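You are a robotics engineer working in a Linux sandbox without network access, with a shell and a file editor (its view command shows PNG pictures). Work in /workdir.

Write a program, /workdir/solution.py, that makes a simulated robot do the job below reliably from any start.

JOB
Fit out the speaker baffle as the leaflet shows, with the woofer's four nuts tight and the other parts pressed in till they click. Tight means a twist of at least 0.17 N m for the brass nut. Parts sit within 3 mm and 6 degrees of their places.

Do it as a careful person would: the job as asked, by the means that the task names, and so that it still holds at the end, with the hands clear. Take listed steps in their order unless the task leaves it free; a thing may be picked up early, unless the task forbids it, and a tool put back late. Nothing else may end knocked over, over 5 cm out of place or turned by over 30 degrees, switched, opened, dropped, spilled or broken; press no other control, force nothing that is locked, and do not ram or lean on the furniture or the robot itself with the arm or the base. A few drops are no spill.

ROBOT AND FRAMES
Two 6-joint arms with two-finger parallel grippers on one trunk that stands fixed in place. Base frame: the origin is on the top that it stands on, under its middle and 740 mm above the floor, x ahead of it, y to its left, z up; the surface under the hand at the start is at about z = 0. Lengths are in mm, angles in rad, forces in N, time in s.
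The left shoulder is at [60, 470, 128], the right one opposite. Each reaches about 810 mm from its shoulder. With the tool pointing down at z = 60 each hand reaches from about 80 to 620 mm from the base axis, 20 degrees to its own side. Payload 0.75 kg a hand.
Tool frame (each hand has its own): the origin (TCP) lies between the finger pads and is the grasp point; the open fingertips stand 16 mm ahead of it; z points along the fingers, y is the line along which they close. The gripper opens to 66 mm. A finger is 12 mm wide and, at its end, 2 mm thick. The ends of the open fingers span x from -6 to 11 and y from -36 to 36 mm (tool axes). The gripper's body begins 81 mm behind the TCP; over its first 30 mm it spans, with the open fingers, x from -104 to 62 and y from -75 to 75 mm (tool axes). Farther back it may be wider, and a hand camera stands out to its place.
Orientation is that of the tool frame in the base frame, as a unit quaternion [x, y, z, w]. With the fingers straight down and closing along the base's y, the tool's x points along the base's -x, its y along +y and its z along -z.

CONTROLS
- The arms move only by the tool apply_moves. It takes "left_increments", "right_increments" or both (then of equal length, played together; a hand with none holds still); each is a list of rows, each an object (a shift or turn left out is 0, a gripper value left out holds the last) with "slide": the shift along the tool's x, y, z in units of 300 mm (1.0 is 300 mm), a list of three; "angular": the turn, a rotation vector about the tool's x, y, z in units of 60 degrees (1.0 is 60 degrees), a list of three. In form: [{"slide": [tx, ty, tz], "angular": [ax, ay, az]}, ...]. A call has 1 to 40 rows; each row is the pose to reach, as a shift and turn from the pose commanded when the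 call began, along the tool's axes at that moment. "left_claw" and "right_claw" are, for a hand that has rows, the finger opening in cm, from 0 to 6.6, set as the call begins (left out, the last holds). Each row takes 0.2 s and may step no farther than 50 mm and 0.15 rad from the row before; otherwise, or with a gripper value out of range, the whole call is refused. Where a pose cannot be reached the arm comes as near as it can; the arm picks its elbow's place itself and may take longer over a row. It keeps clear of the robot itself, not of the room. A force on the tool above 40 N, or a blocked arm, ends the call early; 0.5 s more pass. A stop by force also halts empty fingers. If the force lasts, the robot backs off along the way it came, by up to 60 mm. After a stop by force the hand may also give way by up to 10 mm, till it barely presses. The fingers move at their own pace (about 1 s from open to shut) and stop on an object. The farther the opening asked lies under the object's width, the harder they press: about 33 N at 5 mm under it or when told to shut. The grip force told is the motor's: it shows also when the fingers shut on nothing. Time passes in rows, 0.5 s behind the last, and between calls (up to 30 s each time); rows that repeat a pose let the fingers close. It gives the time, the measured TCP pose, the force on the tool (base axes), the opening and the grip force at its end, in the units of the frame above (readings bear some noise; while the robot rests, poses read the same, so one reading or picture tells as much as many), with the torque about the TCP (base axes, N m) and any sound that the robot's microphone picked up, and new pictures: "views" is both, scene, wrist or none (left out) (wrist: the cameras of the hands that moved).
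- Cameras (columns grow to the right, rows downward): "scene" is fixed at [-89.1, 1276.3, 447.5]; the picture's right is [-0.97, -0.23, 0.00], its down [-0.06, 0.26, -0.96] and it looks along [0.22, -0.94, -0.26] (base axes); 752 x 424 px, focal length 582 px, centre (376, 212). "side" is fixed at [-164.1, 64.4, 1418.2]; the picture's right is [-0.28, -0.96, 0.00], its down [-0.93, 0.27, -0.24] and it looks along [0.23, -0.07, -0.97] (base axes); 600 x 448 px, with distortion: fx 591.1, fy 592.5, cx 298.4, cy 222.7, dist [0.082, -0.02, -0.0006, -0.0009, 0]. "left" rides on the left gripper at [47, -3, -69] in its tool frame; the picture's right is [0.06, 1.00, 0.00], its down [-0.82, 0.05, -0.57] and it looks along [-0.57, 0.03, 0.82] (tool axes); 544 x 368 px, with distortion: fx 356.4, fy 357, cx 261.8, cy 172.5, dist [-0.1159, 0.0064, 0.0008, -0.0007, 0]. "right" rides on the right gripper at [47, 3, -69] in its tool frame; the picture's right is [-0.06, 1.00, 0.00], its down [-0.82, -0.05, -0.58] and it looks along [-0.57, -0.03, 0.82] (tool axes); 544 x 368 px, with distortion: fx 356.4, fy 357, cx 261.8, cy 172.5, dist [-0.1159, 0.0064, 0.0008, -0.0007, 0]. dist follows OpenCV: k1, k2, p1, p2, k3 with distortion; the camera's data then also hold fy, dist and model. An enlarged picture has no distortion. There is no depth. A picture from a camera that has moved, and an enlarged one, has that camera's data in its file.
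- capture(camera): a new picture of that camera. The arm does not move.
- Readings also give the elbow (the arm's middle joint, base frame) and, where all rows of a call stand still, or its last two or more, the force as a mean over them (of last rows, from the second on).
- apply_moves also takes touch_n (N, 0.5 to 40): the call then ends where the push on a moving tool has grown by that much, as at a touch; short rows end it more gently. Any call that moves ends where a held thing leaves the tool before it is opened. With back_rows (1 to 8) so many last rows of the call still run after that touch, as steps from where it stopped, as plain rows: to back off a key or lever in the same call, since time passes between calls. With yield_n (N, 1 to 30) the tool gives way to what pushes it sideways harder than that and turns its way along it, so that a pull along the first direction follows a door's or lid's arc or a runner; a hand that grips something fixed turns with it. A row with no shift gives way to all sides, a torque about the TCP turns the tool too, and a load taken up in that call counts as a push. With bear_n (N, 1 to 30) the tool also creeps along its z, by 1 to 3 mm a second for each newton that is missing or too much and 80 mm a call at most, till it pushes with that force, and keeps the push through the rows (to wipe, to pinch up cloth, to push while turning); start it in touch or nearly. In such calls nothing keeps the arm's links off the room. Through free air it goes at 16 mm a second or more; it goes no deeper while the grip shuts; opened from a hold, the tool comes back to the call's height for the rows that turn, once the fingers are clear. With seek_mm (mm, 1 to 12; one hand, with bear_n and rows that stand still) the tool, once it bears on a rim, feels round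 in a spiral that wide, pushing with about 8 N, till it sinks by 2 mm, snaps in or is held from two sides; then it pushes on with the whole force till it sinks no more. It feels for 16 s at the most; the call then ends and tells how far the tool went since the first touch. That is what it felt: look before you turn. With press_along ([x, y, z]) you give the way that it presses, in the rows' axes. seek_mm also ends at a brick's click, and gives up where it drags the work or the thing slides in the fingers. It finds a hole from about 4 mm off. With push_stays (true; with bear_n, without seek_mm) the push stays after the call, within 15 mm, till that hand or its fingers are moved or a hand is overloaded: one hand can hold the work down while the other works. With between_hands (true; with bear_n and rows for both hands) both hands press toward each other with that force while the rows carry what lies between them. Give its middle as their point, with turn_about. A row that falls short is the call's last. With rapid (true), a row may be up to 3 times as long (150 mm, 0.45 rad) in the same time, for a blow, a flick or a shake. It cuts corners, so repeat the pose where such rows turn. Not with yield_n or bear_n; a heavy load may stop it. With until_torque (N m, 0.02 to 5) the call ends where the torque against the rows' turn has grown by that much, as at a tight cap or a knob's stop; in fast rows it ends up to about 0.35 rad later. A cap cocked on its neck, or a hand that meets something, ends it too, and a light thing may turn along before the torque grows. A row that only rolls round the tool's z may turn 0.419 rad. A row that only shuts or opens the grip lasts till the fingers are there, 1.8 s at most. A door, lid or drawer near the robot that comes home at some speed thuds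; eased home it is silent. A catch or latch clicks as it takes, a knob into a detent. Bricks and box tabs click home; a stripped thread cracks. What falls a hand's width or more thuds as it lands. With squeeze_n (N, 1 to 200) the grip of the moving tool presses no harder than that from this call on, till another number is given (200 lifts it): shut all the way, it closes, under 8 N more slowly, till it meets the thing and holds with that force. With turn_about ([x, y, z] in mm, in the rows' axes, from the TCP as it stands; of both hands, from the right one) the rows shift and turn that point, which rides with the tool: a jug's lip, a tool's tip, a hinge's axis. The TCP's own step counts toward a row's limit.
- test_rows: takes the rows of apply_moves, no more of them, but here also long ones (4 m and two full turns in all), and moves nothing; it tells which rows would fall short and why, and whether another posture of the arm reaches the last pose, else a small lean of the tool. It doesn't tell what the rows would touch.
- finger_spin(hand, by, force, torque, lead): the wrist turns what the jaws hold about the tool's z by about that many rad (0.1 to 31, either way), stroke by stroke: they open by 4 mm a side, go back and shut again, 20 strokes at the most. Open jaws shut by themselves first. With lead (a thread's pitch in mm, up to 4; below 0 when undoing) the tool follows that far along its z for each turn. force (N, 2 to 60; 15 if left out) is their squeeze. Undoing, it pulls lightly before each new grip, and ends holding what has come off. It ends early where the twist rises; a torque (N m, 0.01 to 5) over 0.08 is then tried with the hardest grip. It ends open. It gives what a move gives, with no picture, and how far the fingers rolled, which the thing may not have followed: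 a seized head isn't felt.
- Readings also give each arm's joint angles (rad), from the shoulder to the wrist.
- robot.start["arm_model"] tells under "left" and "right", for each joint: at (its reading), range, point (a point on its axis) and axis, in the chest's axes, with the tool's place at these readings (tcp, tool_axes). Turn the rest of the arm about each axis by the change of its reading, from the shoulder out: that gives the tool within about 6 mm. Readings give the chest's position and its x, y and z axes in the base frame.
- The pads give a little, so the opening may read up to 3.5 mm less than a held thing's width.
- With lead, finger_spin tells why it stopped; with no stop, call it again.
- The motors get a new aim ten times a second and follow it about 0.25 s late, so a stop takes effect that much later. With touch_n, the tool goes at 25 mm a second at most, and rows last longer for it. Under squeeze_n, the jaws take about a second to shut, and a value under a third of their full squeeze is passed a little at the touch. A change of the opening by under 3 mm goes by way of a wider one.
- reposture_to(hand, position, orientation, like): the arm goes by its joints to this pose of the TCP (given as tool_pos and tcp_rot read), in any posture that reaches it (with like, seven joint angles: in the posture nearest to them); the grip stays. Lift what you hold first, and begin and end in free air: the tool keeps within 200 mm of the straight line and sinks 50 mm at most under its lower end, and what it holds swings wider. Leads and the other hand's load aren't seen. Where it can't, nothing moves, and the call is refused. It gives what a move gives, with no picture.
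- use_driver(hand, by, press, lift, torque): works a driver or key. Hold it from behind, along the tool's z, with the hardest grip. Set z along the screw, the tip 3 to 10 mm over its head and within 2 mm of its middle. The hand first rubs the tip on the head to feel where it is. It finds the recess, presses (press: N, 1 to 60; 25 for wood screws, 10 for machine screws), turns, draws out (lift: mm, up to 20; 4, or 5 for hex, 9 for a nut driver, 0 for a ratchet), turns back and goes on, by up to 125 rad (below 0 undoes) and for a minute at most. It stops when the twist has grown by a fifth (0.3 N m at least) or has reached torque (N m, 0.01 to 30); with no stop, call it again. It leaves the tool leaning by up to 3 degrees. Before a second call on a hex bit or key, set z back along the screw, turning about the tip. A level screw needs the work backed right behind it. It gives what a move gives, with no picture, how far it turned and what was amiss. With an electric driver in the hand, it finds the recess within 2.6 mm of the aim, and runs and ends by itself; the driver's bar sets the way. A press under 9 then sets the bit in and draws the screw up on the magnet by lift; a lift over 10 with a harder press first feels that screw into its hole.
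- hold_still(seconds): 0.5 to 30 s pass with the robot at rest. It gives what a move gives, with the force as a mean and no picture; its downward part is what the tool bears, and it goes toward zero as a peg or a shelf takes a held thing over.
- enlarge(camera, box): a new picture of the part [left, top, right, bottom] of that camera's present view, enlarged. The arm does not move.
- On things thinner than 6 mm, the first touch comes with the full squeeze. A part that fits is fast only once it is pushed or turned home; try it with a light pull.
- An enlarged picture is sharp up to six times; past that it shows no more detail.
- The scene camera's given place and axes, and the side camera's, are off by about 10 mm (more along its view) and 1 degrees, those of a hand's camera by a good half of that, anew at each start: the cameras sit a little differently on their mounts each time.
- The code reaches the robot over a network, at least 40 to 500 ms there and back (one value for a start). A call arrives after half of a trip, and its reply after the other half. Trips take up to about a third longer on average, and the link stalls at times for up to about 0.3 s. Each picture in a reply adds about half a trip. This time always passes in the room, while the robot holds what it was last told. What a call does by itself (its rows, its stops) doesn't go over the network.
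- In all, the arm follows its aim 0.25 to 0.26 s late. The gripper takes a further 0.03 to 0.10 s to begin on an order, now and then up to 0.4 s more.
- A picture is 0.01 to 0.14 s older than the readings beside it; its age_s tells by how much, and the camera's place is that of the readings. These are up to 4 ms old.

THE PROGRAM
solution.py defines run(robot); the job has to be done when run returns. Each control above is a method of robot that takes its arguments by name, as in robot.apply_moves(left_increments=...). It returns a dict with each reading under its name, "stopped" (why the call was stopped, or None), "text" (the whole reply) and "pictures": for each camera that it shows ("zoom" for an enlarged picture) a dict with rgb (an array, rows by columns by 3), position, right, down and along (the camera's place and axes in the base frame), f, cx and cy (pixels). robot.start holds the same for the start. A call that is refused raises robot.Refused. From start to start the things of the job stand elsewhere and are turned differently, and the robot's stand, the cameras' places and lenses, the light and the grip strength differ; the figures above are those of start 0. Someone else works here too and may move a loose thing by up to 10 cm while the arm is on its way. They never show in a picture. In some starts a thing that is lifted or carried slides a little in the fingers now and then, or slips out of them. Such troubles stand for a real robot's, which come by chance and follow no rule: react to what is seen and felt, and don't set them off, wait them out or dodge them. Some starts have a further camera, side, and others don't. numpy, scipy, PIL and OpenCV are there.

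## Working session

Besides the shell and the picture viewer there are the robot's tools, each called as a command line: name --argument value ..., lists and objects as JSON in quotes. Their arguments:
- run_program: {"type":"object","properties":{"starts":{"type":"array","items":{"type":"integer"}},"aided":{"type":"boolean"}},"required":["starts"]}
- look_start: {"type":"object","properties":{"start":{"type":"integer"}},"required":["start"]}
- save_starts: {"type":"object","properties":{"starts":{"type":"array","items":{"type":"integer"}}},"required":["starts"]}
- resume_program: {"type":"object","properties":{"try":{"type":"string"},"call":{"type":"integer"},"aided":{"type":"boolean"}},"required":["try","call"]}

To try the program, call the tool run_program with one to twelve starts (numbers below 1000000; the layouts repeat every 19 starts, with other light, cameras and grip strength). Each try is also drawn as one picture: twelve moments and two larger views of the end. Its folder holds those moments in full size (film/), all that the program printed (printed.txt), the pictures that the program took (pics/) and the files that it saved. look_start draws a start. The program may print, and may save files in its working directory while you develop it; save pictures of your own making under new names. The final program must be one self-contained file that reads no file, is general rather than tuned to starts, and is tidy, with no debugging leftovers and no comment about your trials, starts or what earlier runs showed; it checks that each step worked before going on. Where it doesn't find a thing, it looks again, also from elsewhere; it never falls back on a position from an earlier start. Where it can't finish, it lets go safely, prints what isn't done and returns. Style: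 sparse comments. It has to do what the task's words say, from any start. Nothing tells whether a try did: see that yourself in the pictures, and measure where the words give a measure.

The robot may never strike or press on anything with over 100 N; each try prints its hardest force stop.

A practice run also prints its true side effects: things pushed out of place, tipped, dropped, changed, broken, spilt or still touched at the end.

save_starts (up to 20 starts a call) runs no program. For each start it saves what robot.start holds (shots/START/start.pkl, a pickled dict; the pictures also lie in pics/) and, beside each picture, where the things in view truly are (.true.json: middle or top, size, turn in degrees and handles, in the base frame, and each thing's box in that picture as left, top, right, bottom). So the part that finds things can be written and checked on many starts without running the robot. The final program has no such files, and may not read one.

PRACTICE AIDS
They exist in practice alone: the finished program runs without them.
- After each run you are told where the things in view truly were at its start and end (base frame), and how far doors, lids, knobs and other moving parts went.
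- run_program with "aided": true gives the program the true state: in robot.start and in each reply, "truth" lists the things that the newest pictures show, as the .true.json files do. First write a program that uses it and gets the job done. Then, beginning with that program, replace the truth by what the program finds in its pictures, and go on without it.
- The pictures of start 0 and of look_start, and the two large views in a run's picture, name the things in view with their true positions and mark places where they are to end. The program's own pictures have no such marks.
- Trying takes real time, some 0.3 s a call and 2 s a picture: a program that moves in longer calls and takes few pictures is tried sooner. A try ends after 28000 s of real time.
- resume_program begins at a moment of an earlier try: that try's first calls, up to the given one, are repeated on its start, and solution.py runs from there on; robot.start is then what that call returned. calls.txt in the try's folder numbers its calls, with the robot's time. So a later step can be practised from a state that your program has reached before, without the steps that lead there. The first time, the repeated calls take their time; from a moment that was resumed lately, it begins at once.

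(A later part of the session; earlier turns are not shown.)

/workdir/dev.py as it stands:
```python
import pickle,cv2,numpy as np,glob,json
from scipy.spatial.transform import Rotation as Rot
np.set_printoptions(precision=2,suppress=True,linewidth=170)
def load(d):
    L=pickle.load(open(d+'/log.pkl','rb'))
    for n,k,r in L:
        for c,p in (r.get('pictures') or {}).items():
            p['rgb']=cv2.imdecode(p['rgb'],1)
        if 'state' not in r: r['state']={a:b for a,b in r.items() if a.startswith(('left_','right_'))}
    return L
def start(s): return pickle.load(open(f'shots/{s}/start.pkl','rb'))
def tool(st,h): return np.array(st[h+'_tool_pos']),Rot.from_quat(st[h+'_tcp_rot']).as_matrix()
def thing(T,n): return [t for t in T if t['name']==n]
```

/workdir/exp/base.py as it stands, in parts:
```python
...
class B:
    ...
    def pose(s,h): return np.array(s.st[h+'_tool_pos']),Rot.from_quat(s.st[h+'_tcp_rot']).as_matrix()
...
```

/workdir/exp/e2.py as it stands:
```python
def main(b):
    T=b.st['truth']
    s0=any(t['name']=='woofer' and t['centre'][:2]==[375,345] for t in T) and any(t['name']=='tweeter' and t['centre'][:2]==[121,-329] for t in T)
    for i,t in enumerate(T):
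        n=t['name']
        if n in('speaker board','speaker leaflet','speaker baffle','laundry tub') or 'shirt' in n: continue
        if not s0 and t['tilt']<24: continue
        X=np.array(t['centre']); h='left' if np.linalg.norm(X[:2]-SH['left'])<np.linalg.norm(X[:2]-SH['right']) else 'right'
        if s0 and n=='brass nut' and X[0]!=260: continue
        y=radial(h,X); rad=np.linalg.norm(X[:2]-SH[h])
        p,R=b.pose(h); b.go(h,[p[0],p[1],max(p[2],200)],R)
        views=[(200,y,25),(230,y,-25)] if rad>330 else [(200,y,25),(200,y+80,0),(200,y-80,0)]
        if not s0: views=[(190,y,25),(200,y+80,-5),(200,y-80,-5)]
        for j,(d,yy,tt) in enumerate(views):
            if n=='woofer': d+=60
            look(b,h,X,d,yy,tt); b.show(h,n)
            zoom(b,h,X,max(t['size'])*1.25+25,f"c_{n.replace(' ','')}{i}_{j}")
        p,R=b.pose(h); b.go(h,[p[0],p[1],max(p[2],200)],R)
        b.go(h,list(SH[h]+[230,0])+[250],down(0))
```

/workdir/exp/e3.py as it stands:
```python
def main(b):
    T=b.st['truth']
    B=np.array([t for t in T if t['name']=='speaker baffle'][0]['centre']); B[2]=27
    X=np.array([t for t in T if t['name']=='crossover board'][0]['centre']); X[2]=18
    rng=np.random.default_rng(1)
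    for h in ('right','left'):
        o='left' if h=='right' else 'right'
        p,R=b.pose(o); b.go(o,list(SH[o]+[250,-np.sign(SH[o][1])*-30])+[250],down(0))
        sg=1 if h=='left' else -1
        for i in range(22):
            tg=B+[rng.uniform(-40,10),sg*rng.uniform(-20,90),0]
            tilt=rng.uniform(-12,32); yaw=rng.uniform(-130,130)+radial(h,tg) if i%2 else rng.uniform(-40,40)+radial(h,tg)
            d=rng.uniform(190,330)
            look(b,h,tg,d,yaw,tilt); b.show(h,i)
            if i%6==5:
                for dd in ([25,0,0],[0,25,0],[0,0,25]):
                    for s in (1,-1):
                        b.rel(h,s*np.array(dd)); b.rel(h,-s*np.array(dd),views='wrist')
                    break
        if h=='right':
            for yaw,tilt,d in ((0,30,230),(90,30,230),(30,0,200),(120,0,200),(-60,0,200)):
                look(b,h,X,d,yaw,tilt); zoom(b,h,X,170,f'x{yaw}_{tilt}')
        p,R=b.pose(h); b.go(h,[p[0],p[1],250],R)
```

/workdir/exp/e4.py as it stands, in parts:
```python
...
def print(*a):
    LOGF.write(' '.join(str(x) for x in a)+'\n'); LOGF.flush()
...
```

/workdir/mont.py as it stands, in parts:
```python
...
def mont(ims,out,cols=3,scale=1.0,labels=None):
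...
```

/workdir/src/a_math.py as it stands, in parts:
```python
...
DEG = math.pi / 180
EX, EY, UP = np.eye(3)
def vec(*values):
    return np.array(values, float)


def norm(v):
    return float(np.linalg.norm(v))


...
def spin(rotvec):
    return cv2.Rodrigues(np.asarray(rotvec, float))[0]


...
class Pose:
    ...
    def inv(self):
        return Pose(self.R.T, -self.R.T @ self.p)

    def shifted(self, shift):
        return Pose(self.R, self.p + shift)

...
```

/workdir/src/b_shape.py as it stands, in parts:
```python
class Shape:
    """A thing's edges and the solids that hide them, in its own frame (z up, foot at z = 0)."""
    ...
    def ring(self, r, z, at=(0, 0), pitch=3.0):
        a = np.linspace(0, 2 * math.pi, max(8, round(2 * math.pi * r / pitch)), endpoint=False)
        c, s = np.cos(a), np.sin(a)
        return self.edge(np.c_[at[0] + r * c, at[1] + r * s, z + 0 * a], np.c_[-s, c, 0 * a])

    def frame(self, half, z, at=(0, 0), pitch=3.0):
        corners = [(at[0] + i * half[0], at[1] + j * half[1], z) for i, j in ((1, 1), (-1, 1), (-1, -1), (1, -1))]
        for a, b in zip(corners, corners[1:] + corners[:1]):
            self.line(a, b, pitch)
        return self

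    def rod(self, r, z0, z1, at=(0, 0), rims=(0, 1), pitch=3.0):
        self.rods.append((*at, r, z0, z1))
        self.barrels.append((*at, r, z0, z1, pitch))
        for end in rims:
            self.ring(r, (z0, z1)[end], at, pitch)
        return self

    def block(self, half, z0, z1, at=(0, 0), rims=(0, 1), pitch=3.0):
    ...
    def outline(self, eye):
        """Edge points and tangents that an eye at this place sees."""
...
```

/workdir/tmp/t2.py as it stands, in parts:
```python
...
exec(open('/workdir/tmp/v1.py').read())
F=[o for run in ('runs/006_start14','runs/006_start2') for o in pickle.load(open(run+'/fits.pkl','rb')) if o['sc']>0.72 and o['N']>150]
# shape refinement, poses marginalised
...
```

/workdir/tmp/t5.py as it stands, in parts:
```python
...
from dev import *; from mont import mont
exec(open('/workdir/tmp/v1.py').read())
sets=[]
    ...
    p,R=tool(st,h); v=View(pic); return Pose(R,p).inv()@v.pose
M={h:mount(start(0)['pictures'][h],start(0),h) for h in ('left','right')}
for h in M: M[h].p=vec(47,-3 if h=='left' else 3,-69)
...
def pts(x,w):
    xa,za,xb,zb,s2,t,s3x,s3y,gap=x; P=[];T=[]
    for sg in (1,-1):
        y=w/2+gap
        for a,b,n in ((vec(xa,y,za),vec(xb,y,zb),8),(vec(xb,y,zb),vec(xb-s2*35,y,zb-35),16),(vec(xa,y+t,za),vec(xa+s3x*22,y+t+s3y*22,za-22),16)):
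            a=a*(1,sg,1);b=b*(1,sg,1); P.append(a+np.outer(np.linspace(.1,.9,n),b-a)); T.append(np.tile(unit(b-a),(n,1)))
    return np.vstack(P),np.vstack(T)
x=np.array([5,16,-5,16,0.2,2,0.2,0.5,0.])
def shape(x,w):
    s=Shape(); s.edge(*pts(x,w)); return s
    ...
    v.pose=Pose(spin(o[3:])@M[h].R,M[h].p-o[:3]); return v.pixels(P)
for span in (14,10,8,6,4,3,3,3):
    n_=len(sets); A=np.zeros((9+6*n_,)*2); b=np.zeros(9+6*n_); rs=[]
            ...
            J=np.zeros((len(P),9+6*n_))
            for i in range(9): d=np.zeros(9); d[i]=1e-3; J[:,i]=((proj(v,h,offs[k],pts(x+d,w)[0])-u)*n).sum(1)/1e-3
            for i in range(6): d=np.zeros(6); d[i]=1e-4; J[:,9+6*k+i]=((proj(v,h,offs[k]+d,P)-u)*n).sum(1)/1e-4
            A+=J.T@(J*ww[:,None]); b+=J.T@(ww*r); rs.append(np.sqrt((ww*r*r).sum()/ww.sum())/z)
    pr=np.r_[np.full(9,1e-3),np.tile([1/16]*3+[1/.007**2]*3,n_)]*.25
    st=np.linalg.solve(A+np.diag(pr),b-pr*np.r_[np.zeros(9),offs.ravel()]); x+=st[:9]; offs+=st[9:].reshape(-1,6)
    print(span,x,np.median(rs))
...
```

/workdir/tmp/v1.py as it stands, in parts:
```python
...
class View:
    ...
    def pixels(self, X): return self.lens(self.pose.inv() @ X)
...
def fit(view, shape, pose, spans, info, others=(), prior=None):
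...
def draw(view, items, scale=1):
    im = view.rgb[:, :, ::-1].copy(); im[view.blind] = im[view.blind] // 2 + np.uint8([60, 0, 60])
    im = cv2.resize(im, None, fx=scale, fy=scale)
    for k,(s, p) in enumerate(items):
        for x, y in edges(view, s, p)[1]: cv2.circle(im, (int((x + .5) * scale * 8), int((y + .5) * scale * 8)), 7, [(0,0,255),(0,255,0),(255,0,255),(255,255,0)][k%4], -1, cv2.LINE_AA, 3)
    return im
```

View /workdir/tmp/m.png

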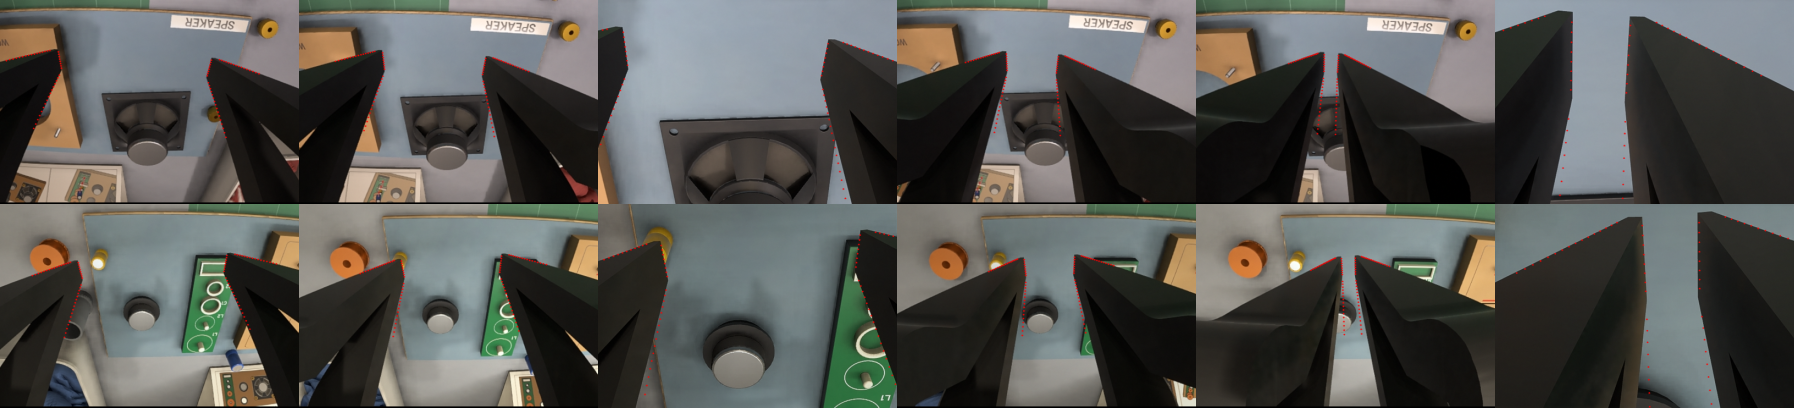

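```bash
cd /workdir; sed -i 's/xa,za,xb,zb,s2,t,s3x,s3y,gap=x/xa,za,xb,zb,s2,t,s3x,s3y,gap,s2y=x/; s/vec(xb-s2\*35,y,zb-35)/vec(xb-s2*35,y+s2y*35,zb-35)/; s/x=np.array(\[5,16,-5,16,0.2,2,0.2,0.5,0.\])/x=np.array([10.4,14,.5,14,0.18,1.6,0.2,0.44,0.,0.04])/; s/9+6/10+6/g; s/range(9): d=np.zeros(9)/range(10): d=np.zeros(10)/; s/np.full(9,/np.full(10,/; s/np.zeros(9),offs/np.zeros(10),offs/; s/st\[:9\]/st[:10]/; s/st\[9:\]/st[10:]/; s/(14,10,8,6,4,3,3,3)/(14,10,8,8,6,6,4,4,4,3,3,3,3,3,3)/' tmp/t5.py; python3 tmp/t5.py | tail -16 | head -10
cat > tmp/t6.py <<'E'
import sys; sys.path.insert(0,'/workdir')
from dev import *; from mont import mont
exec(open('/workdir/tmp/v1.py').read())
p=1.5
def lathe(*rods):
    s=Shape()
    for r in rods: s.rod(*r,pitch=p)
    return s
def woofer(x):
    s=Shape().block((62,62),0,x[0],pitch=2)
    for i,j in itertools.product((-1,1),repeat=2): s.ring(x[1],x[0],(i*x[2],j*x[2]),1.5)
    s.rod(x[3],x[4],x[5],pitch=2).rod(x[6],x[5],58,rims=(1,),pitch=2).ring(x[7],x[8],pitch=2)
    s.rods+=[(0,0,48,3,10),(0,0,38,10,20),(0,0,28,20,38)]
    return s
def xo(x):
    s=Shape().block((27,87),0,x[0],pitch=2)
    s.rod(x[1],x[0],26,(0,x[2]),(1,),1.5).rod(x[3],x[0],x[4],(0,x[5]),(1,),1.5)
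    s.rod(x[6],x[0],x[7],(0,x[8]),(1,),2).ring(x[9],x[7],(0,x[8]),2).rod(x[10],x[0],x[7],(0,x[11]),(1,),2).ring(x[12],x[7],(0,x[11]),2)
    s.block((x[13],x[14]),x[0],x[15],(0,x[16]),(1,),2).frame((x[17],x[18]),x[15],(0,x[16]),2)
    return s
DEF={'brass nut':(lambda x:lathe((x[0],0,x[1]),(x[2],x[3],17)).ring(x[4],17,pitch=1).ring(x[5],0,pitch=1),[7.5,5,10.8,6,3,3.8],17),
'port tube':(lambda x:lathe((x[0],0,x[1]),(x[2],x[1],x[3]),(x[4],x[3],66)).ring(x[5],66,pitch=p).ring(x[5],0,pitch=p),[16.5,14,19.5,17,17,14],66),
'tweeter':(lambda x:lathe((x[0],0,x[1]),(26,x[1],x[2]),(x[3],x[2],x[4]),(x[5],x[4],31)),[21,6,9,19,27,17.5],31),
'large coil':(lambda x:lathe((21,0,x[0]),(x[1],x[0],22-x[0]),(21,22-x[0],22)).ring(x[2],22,pitch=1),[2,19.5,4.5],22),
'small coil':(lambda x:lathe((15,0,x[0]),(x[1],x[0],18-x[0]),(15,18-x[0],18)).ring(x[2],18,pitch=1),[2,13.5,3.5],18),
'large capacitor':(lambda x:lathe((x[0],0,x[1]),(11,x[1],x[3])).ring(x[2],34,pitch=p),[11,8,8.8,33.5],34),
'small capacitor':(lambda x:lathe((x[0],0,x[1]),(8,x[1],x[3])).ring(x[2],26,pitch=p),[8,8,6.3,25.5],26),
'woofer':(woofer,[3,3.5,53,27,36,54,25,54,4],58),
'crossover board':(xo,[10,4.5,64,3.5,22,18,14,16,-20,11.5,11,-48,8.5,23,9,15,-75,20.5,6.5],26)}
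def edge_maps(v,sh):
    t=cv2.resize(v.tone,None,fx=1/sh,fy=1/sh,interpolation=cv2.INTER_AREA)
    gx,gy=cv2.Sobel(t,-1,1,0)/8,cv2.Sobel(t,-1,0,1)/8
    a,b,m=(gx*gx-gy*gy).sum(2),2*(gx*gy).sum(2),(gx*gx+gy*gy).sum(2)
    return np.array([cv2.GaussianBlur((a*math.cos(k*math.pi/4)+b*math.sin(k*math.pi/4))/(m+40),(0,0),.8) for k in range(8)],np.float32)
def coarse(v,s,poses,sh,W):
    E=np.pad(edge_maps(v,sh),((0,0),(W,W),(W,W))); win=np.lib.stride_tricks.sliding_window_view(E,(2*W+1,2*W+1),(1,2)); out=[]
    for P in poses:
        pts,T=s.outline(P.inv()@v.pose.p); X=P@pts; u=v.pixels(X); t=v.pixels(X+.01*T@P.R.T)-u
        k=(np.round(np.arctan2(t[:,0],-t[:,1])/(math.pi/8)).astype(int))%8; i=np.round((u+.5)/sh-.5).astype(int); ok=(i>=0).all(1)&(i[:,0]<win.shape[2])&(i[:,1]<win.shape[1])
        S=win[k[ok],i[ok,1],i[ok,0]].sum(0); y,x=np.unravel_index(S.argmax(),S.shape)
        d=np.linalg.norm(P.p-v.pose.p)/v.f[0]*sh
        out.append((S.max(),P.shifted(v.pose.R@vec((x-W)*d,(y-W)*d,0))))
    return sorted(out,key=lambda o:-o[0])
data={}
for run in glob.glob('runs/005_*')+['runs/006_start14','runs/006_start2']:
    L=load(run); T0=L[0][2]['truth']
    for n,k,r in L:
        if n!='enlarge': continue
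        v=View(r['pictures']['zoom'])
        cand=[t for t in r['truth'] if t['name'] in DEF or t['name']=='resistor']
        t=min(cand,key=lambda t:norm(v.pixels(np.array(t['centre']))-v.size/2))
        if '006' in run: t=thing(T0,'crossover board')[0]
        if t['name'] in DEF: data.setdefault(t['name'],[]).append((v,t))
ims=[]
for name,(f,x,H) in DEF.items():
    x=np.array(x,float); s=f(x); items=[]
    for v,t in data[name]:
        Rs=[spin(UP*(t['yaw']+d)*DEG) for d in ((-6,-3,0,3,6) if name in('woofer','crossover board') else (0,))] if t['tilt']==0 else [spin(UP*a*DEG)@spin(EX*t['tilt']*DEG) for a in range(0,360,10)]
        poses=[Pose(R,np.array(t['centre'])-R[:,2]*H/2+v.pose.axis*dz) for R in Rs for dz in (-16,-8,0,8)]
        sh=max(2,round(v.f[0]/norm(np.array(t['centre'])-v.pose.p)*1.0))
        best=max((fit(v,s,P,(12,8,5),np.diag([1/100]*3+[1/.05**2]*3)) for _,P in coarse(v,s,poses,sh,25)[:4]),key=lambda r:r[1]*r[2])
        items.append([v,best[0],best[1]])
    for span in (12,10,8,6,5,4,4,3):
        A=np.eye(len(x))*.05; b=np.zeros(len(x)); s=f(x)
        for it in items:
            v=it[0]; it[1],it[2],N,d=fit(v,s,it[1],(span,),np.diag([1/100]*3+[1/.05**2]*3))
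            P=d['P']; G=d['G']@it[1].R; eye=it[1].inv()@v.pose.p; Js=np.zeros((N,len(x)))
            from scipy.spatial import cKDTree
            for i in range(len(x)):
                dx=np.zeros(len(x)); dx[i]=1e-3; Q=f(x+dx).outline(eye)[0]; dist,j=cKDTree(Q).query(P); Js[:,i]=((Q[j]-P)*G).sum(1)/1e-3*(dist<5e-3)
            Jp=np.hstack([G,np.cross(P,G)]); w=d['w']; Hp=Jp.T@(Jp*w[:,None])+np.diag([1e-3]*3+[10]*3); X=Js.T@(Jp*w[:,None])
            A+=Js.T@(Js*w[:,None])-X@np.linalg.solve(Hp,X.T); b+=Js.T@(w*d['r'])-X@np.linalg.solve(Hp,Jp.T@(w*d['r']))
        x+=np.clip(np.linalg.solve(A,b),-1,1)
    print(name,x,[round(i[2],2) for i in items])
    for v,P,sc in items[1:3] if name!='crossover board' else items[2:6:3]:
        im=draw(v,[(f(x),P)]); c=v.pixels(P@vec(0,0,H/2)).astype(int); r=int(min(184,v.f[0]/norm(P.p-v.pose.p)*(H*.6+12 if name not in('woofer','crossover board') else 200)))
        im=np.pad(im,((r,r),(r,r),(0,0)))[c[1]:c[1]+2*r,c[0]:c[0]+2*r]; ims.append(cv2.resize((255*(im/255)**.7).astype(np.uint8),(320,320)))
mont(ims,'tmp/m.png',6,1)
E
python3 tmp/t6.py
```

```text
3 [10.48 13.57  0.61 13.7   0.37  1.89  0.2   0.44 -0.09  0.1 ] 0.15878607566673814
3 [10.48 13.57  0.61 13.7   0.37  1.89  0.2   0.44 -0.09  0.1 ] 0.15853493723569795
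[4.39 3.22 6.26] [0.22 0.21 0.33] [ 9.24  7.92 13.65]
[[ 4.08 -4.11 -5.54]
 [ 2.12  5.43 -5.31]
 [ 5.22  2.91 -2.21]
 [ 2.96  3.74 -3.17]] [[-0.34  0.15 -0.16]
 [ 0.12 -0.47  0.37]
 [ 0.16  0.19 -0.25]
 [ 0.39 -0.01 -0.01]] [0.2  0.94 1.14] [-0.95  0.63 -0.29]
brass nut [ 7.59  5.58 10.73  6.69  2.98  3.91] [np.float64(0.56), np.float64(0.55), np.float64(0.25), np.float64(0.71), np.float64(0.72), np.float64(0.67), np.float64(0.91), np.float64(0.69), np.float64(0.61)]
port tube [16.96 13.68 20.   16.69 17.07 14.46] [np.float64(0.48), np.float64(0.59), np.float64(0.37), np.float64(0.29), np.float64(0.56), np.float64(0.71), np.float64(0.45), np.float64(0.67), np.float64(0.52)]
tweeter [17.96  9.89 12.83 18.28 27.75 16.92] [np.float64(0.8), np.float64(0.62), np.float64(0.64), np.float64(0.62), np.float64(0.39), np.float64(0.6)]
large coil [ 2.   19.81  5.14] [np.float64(0.89), np.float64(0.77)]
small coil [ 2.   13.84  3.66] [np.float64(0.88), np.float64(0.8), np.float64(0.81)]
large capacitor [11.02  9.15  8.87 33.22] [np.float64(0.82), np.float64(0.59), np.float64(0.53), np.float64(0.7), np.float64(0.36)]
small capacitor [ 8.03  9.19  5.85 25.24] [np.float64(0.67), np.float64(0.65)]
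woofer [ 2.38  2.69 52.74 27.32 36.   53.08 24.8  51.79  2.54] [np.float64(0.71), np.float64(0.73)]
crossover board [ 11.14   4.89  63.46   3.38  22.04  17.85  14.1   18.1  -19.    11.14  11.12 -48.04   8.16  22.95   8.88  15.75 -75.15  20.09   6.2 ] [np.float64(0.75), np.float64(0.82), np.float64(0.54), np.float64(0.65), np.float64(0.76), np.float64(0.62), np.float64(0.81), np.float64(0.55), np.float64(0.71), np.float64(0.82), np.float64(0.63), np.float64(0.85)]
```

View /workdir/tmp/m.png

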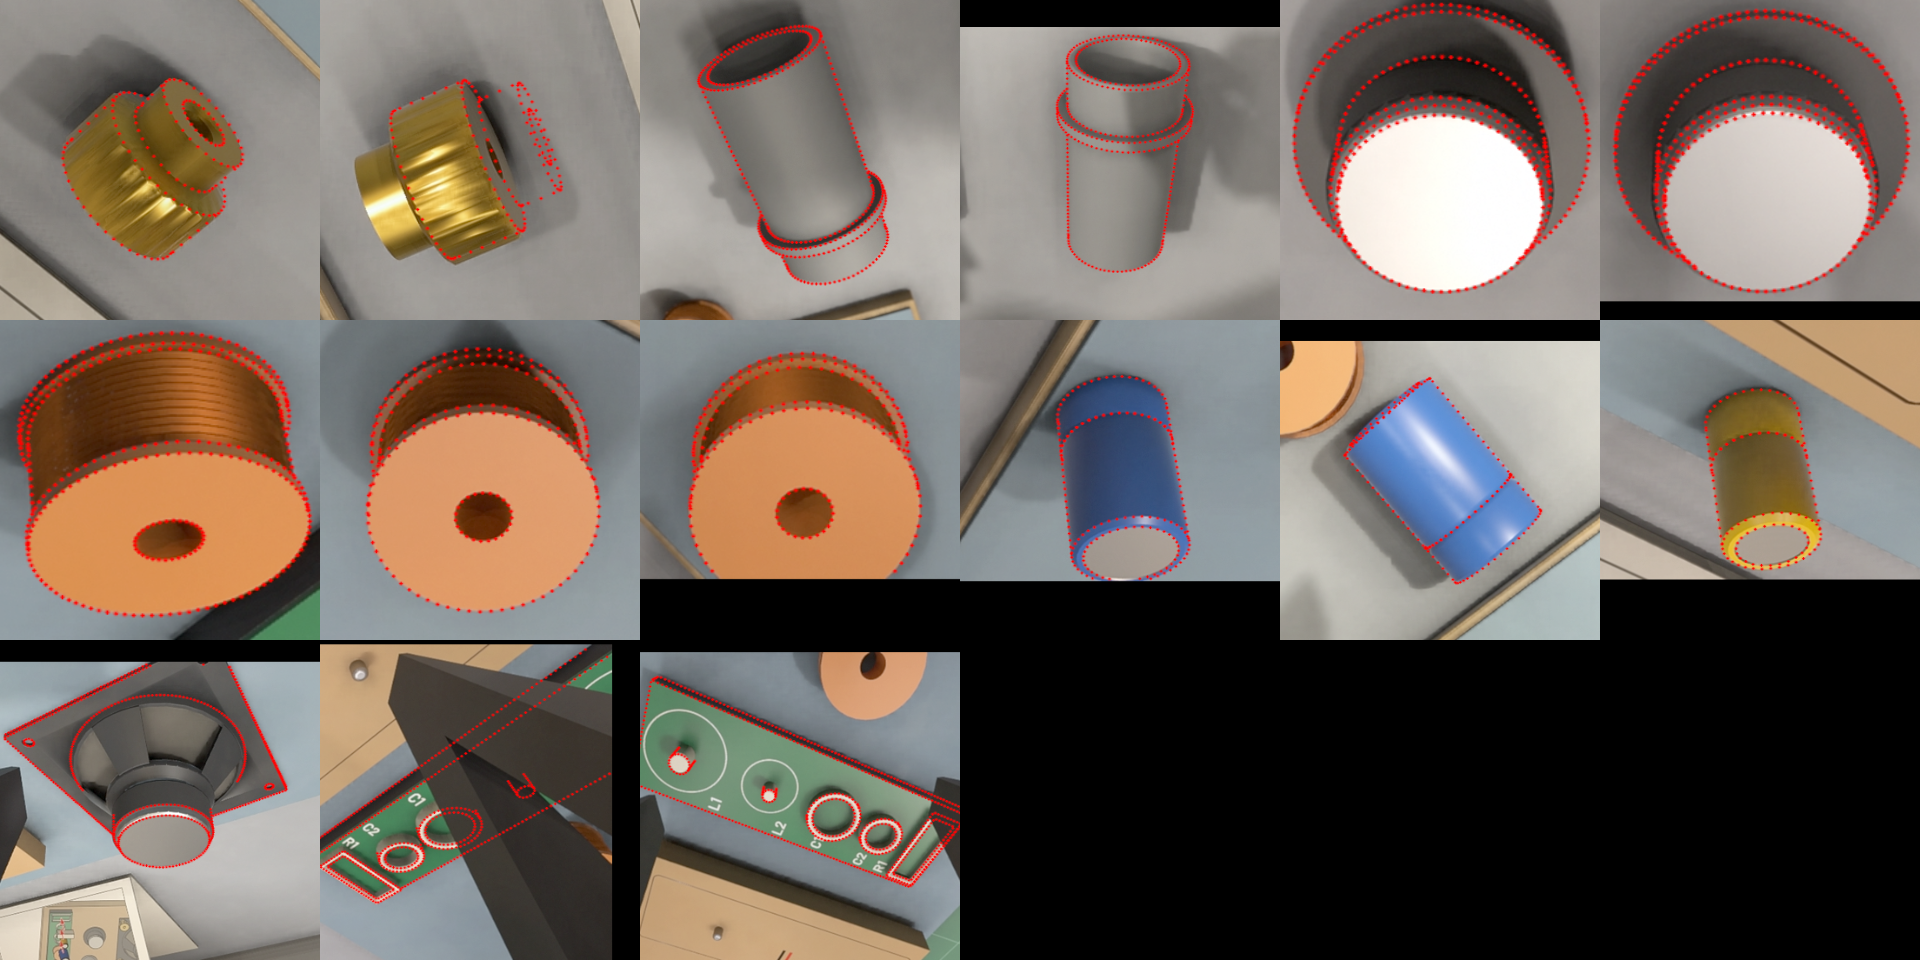

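```bash
cd /workdir; ls; ls src exp tmp runs; cat src/a_math.py src/b_shape.py src/c_kin.py
```

```text
dev.py
exp
mont.py
pics
runs
shots
solution.py
src
start0
tmp
tools_m.py
exp:
base.py
e1.py
e2.py
e3.py
e4.py

runs:
002_start12
003_start12
004_start0
005_start0
005_start1
005_start16
005_start5
005_start7
006_start14
006_start2
007_start14
007_start6

src:
a_math.py
b_shape.py
c_kin.py

tmp:
leaf.png
m.png
m2.png
side0.png
side1.png
side2.png
t1.py
t2.py
t3.py
t4.py
t5.py
t6.py
truth.txt
v1.py
"""Fits out the speaker baffle as its leaflet shows. Lengths are in mm, angles in rad."""
import itertools
import math
from collections import namedtuple

import cv2
import numpy as np
from scipy import ndimage, optimize
from scipy.spatial.transform import Rotation

DEG = math.pi / 180
EX, EY, UP = np.eye(3)


def vec(*values):
    return np.array(values, float)


def norm(v):
    return float(np.linalg.norm(v))


def unit(v):
    return v / max(norm(v), 1e-9)


def wrap(angle, period=2 * math.pi):
    return (angle + period / 2) % period - period / 2


def angle_between(a, b):
    return math.acos(np.clip(unit(a) @ unit(b), -1, 1))


def spin(rotvec):
    return cv2.Rodrigues(np.asarray(rotvec, float))[0]


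def rotvec_of(matrix):
    return Rotation.from_matrix(matrix).as_rotvec()


def swing(a, b):
    """The shortest rotation that takes direction a to direction b."""
    axis = np.cross(a, b)
    if norm(axis) < 1e-9:
        axis = np.cross(a, EX if abs(a[0]) < 0.9 else EY)
    return spin(unit(axis) * angle_between(a, b))


class Pose:
    def __init__(self, R=None, p=(0, 0, 0)):
        self.R = np.eye(3) if R is None else R
        self.p = np.array(p, float)

    def __matmul__(self, other):
        if isinstance(other, Pose):
            return Pose(self.R @ other.R, self.R @ other.p + self.p)
        return np.asarray(other, float) @ self.R.T + self.p

    def inv(self):
        return Pose(self.R.T, -self.R.T @ self.p)

    def shifted(self, shift):
        return Pose(self.R, self.p + shift)

    def nudged(self, step):
        return Pose(spin(step[3:]) @ self.R, self.p + step[:3])

    def minus(self, other):
        return np.r_[self.p - other.p, rotvec_of(self.R @ other.R.T)]

    @property
    def axis(self):
        return self.R[:, 2]

    @property
    def yaw(self):
        return math.atan2(self.R[1, 0] - self.R[0, 1], self.R[0, 0] + self.R[1, 1])

    @property
    def tilt(self):
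        return angle_between(self.axis, UP)


def flat(x, y, z, yaw=0.0):
    return Pose(spin(UP * yaw), (x, y, z))


class Shape:
    """A thing's edges and the solids that hide them, in its own frame (z up, foot at z = 0)."""

    def __init__(self):
        self.points, self.tangents = np.zeros((0, 3)), np.zeros((0, 3))
        self.barrels, self.rods, self.blocks = [], [], []

    def edge(self, points, tangents):
        self.points = np.vstack([self.points, points])
        self.tangents = np.vstack([self.tangents, np.broadcast_to(tangents, np.shape(points))])
        return self

    def line(self, a, b, pitch=3.0):
        a, b = np.array(a, float), np.array(b, float)
        n = max(2, round(norm(b - a) / pitch))
        return self.edge(a + np.outer((np.arange(n) + 0.5) / n, b - a), unit(b - a))

    def ring(self, r, z, at=(0, 0), pitch=3.0):
        a = np.linspace(0, 2 * math.pi, max(8, round(2 * math.pi * r / pitch)), endpoint=False)
        c, s = np.cos(a), np.sin(a)
        return self.edge(np.c_[at[0] + r * c, at[1] + r * s, z + 0 * a], np.c_[-s, c, 0 * a])

    def frame(self, half, z, at=(0, 0), pitch=3.0):
        corners = [(at[0] + i * half[0], at[1] + j * half[1], z) for i, j in ((1, 1), (-1, 1), (-1, -1), (1, -1))]
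        for a, b in zip(corners, corners[1:] + corners[:1]):
            self.line(a, b, pitch)
        return self

    def rod(self, r, z0, z1, at=(0, 0), rims=(0, 1), pitch=3.0):
        self.rods.append((*at, r, z0, z1))
        self.barrels.append((*at, r, z0, z1, pitch))
        for end in rims:
            self.ring(r, (z0, z1)[end], at, pitch)
        return self

    def block(self, half, z0, z1, at=(0, 0), rims=(0, 1), pitch=3.0):
        self.blocks.append((at[0] - half[0], at[1] - half[1], z0, at[0] + half[0], at[1] + half[1], z1))
        for end in rims:
            self.frame(half, (z0, z1)[end], at, pitch)
        if z1 - z0 > 10:
            for i, j in itertools.product((-1, 1), repeat=2):
                x, y = at[0] + i * half[0], at[1] + j * half[1]
                self.line((x, y, z0 + 1), (x, y, z1 - 1), pitch)
        return self

    def outline(self, eye):
        """Edge points and tangents that an eye at this place sees."""
        points, tangents = [self.points], [self.tangents]
        for x, y, r, z0, z1, pitch in self.barrels:
            d = math.hypot(eye[0] - x, eye[1] - y)
            n = int((z1 - z0) / pitch)
            if n and d > r and math.sqrt(d * d - r * r) > 0.2 * abs(eye[2] - z1):
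                z = z0 + (np.arange(n) + 0.5) / n * (z1 - z0)
                for side in (-1, 1):
                    a = math.atan2(eye[1] - y, eye[0] - x) + side * math.acos(r / d)
                    points.append(np.c_[np.full(n, x + r * math.cos(a)), np.full(n, y + r * math.sin(a)), z])
                    tangents.append(np.tile(UP, (n, 1)))
        points, tangents = np.vstack(points), np.vstack(tangents)
        seen = ~self.hides(points, eye, -0.15)
        return points[seen], tangents[seen]

    def hides(self, points, eye, margin):
        """Which points lie behind the solids, grown by the margin."""
        ray = eye - points
        ray = np.where(np.abs(ray) < 1e-6, 1e-6, ray)
        hidden = np.zeros(len(points), bool)
        if self.rods:
            x, y, r, z0, z1 = np.array(self.rods).T[:, :, None]
            dx, dy = points[:, 0] - x, points[:, 1] - y
            a = ray[:, 0] ** 2 + ray[:, 1] ** 2
            mid = -(dx * ray[:, 0] + dy * ray[:, 1]) / a
            half = np.sqrt(np.maximum(mid ** 2 - (dx ** 2 + dy ** 2 - (r + margin) ** 2) / a, 0))
            s0, s1 = (z0 - margin - points[:, 2]) / ray[:, 2], (z1 + margin - points[:, 2]) / ray[:, 2]
            enter = np.maximum(np.maximum(mid - half, np.minimum(s0, s1)), 0)
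            hidden |= (enter < np.minimum(np.minimum(mid + half, np.maximum(s0, s1)), 1)).any(0)
        for box in self.blocks:
            s0, s1 = (np.array(box[:3]) - margin - points) / ray, (np.array(box[3:]) + margin - points) / ray
            hidden |= np.maximum(np.minimum(s0, s1).max(1), 0) < np.minimum(np.maximum(s0, s1).min(1), 1)
        return hidden


class Linkage:
    """One arm's kinematics: waist, shoulder, elbow, forearm roll, wrist pitch, wrist roll."""

    JOINTS = [0, 1, 3, 4, 5, 6]

    def __init__(self, model, chest):
        points = np.array(model['point']) + chest
        self.shoulder = points[1]
        self.upper = norm(points[3] - points[1])
        self.fore = norm(points[5] - points[3])
        self.hand = norm(np.add(model['tcp'], chest) - points[5])
        self.crank = angle_between(points[3] - points[1], UP) * np.sign(model['at'][1] + 0.2) - model['at'][1]
        mirror = np.sign(model['axis'][0][2])
        self.signs = vec(mirror, 1, 1, mirror, 1, mirror)
        self.limits = np.sort(np.array(model['range'])[self.JOINTS] * self.signs[:, None], axis=1)

    def links(self, q):
        """Elbow, wrist, the joints' axes and the tool's pose."""
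        waist = spin(UP * q[0])
        elbow = self.shoulder + waist @ vec(math.sin(q[1] + self.crank), 0, math.cos(q[1] + self.crank)) * self.upper
        fore = waist @ spin(EY * (q[1] + q[2]))
        wrist = elbow + fore[:, 2] * self.fore
        rolled = fore @ spin(UP * q[3])
        R = rolled @ spin(EY * q[4]) @ spin(UP * q[5])
        axes = np.array([UP, waist[:, 1], waist[:, 1], fore[:, 2], rolled[:, 1], R[:, 2]])
        return elbow, wrist, axes, Pose(R, wrist + R[:, 2] * self.hand)

    def forward(self, q):
        return self.links(q)[3]

    def inverse(self, tool, margin=0.0):
        """Joint angles, elbow up, or None where the pose is out of reach."""
        d = tool.p - tool.axis * self.hand - self.shoulder
        span = norm(d)
        if not abs(self.upper - self.fore) < span < self.upper + self.fore:
            return None
        q = np.zeros(6)
        q[0] = math.atan2(d[1], d[0])
        inner = math.acos((self.upper ** 2 + span ** 2 - self.fore ** 2) / (2 * self.upper * span))
        q[1] = angle_between(d, UP) - inner - self.crank
        q[2] = math.acos((span ** 2 - self.upper ** 2 - self.fore ** 2) / (2 * self.upper * self.fore)) + self.crank
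        M = (spin(UP * q[0]) @ spin(EY * (q[1] + q[2]))).T @ tool.R
        q[3:] = math.atan2(M[1, 2], M[0, 2]), math.acos(np.clip(M[2, 2], -1, 1)), math.atan2(M[2, 1], -M[2, 0])
        inside = (q >= self.limits[:, 0] + margin).all() and (q <= self.limits[:, 1] - margin).all()
        return q if inside else None
```

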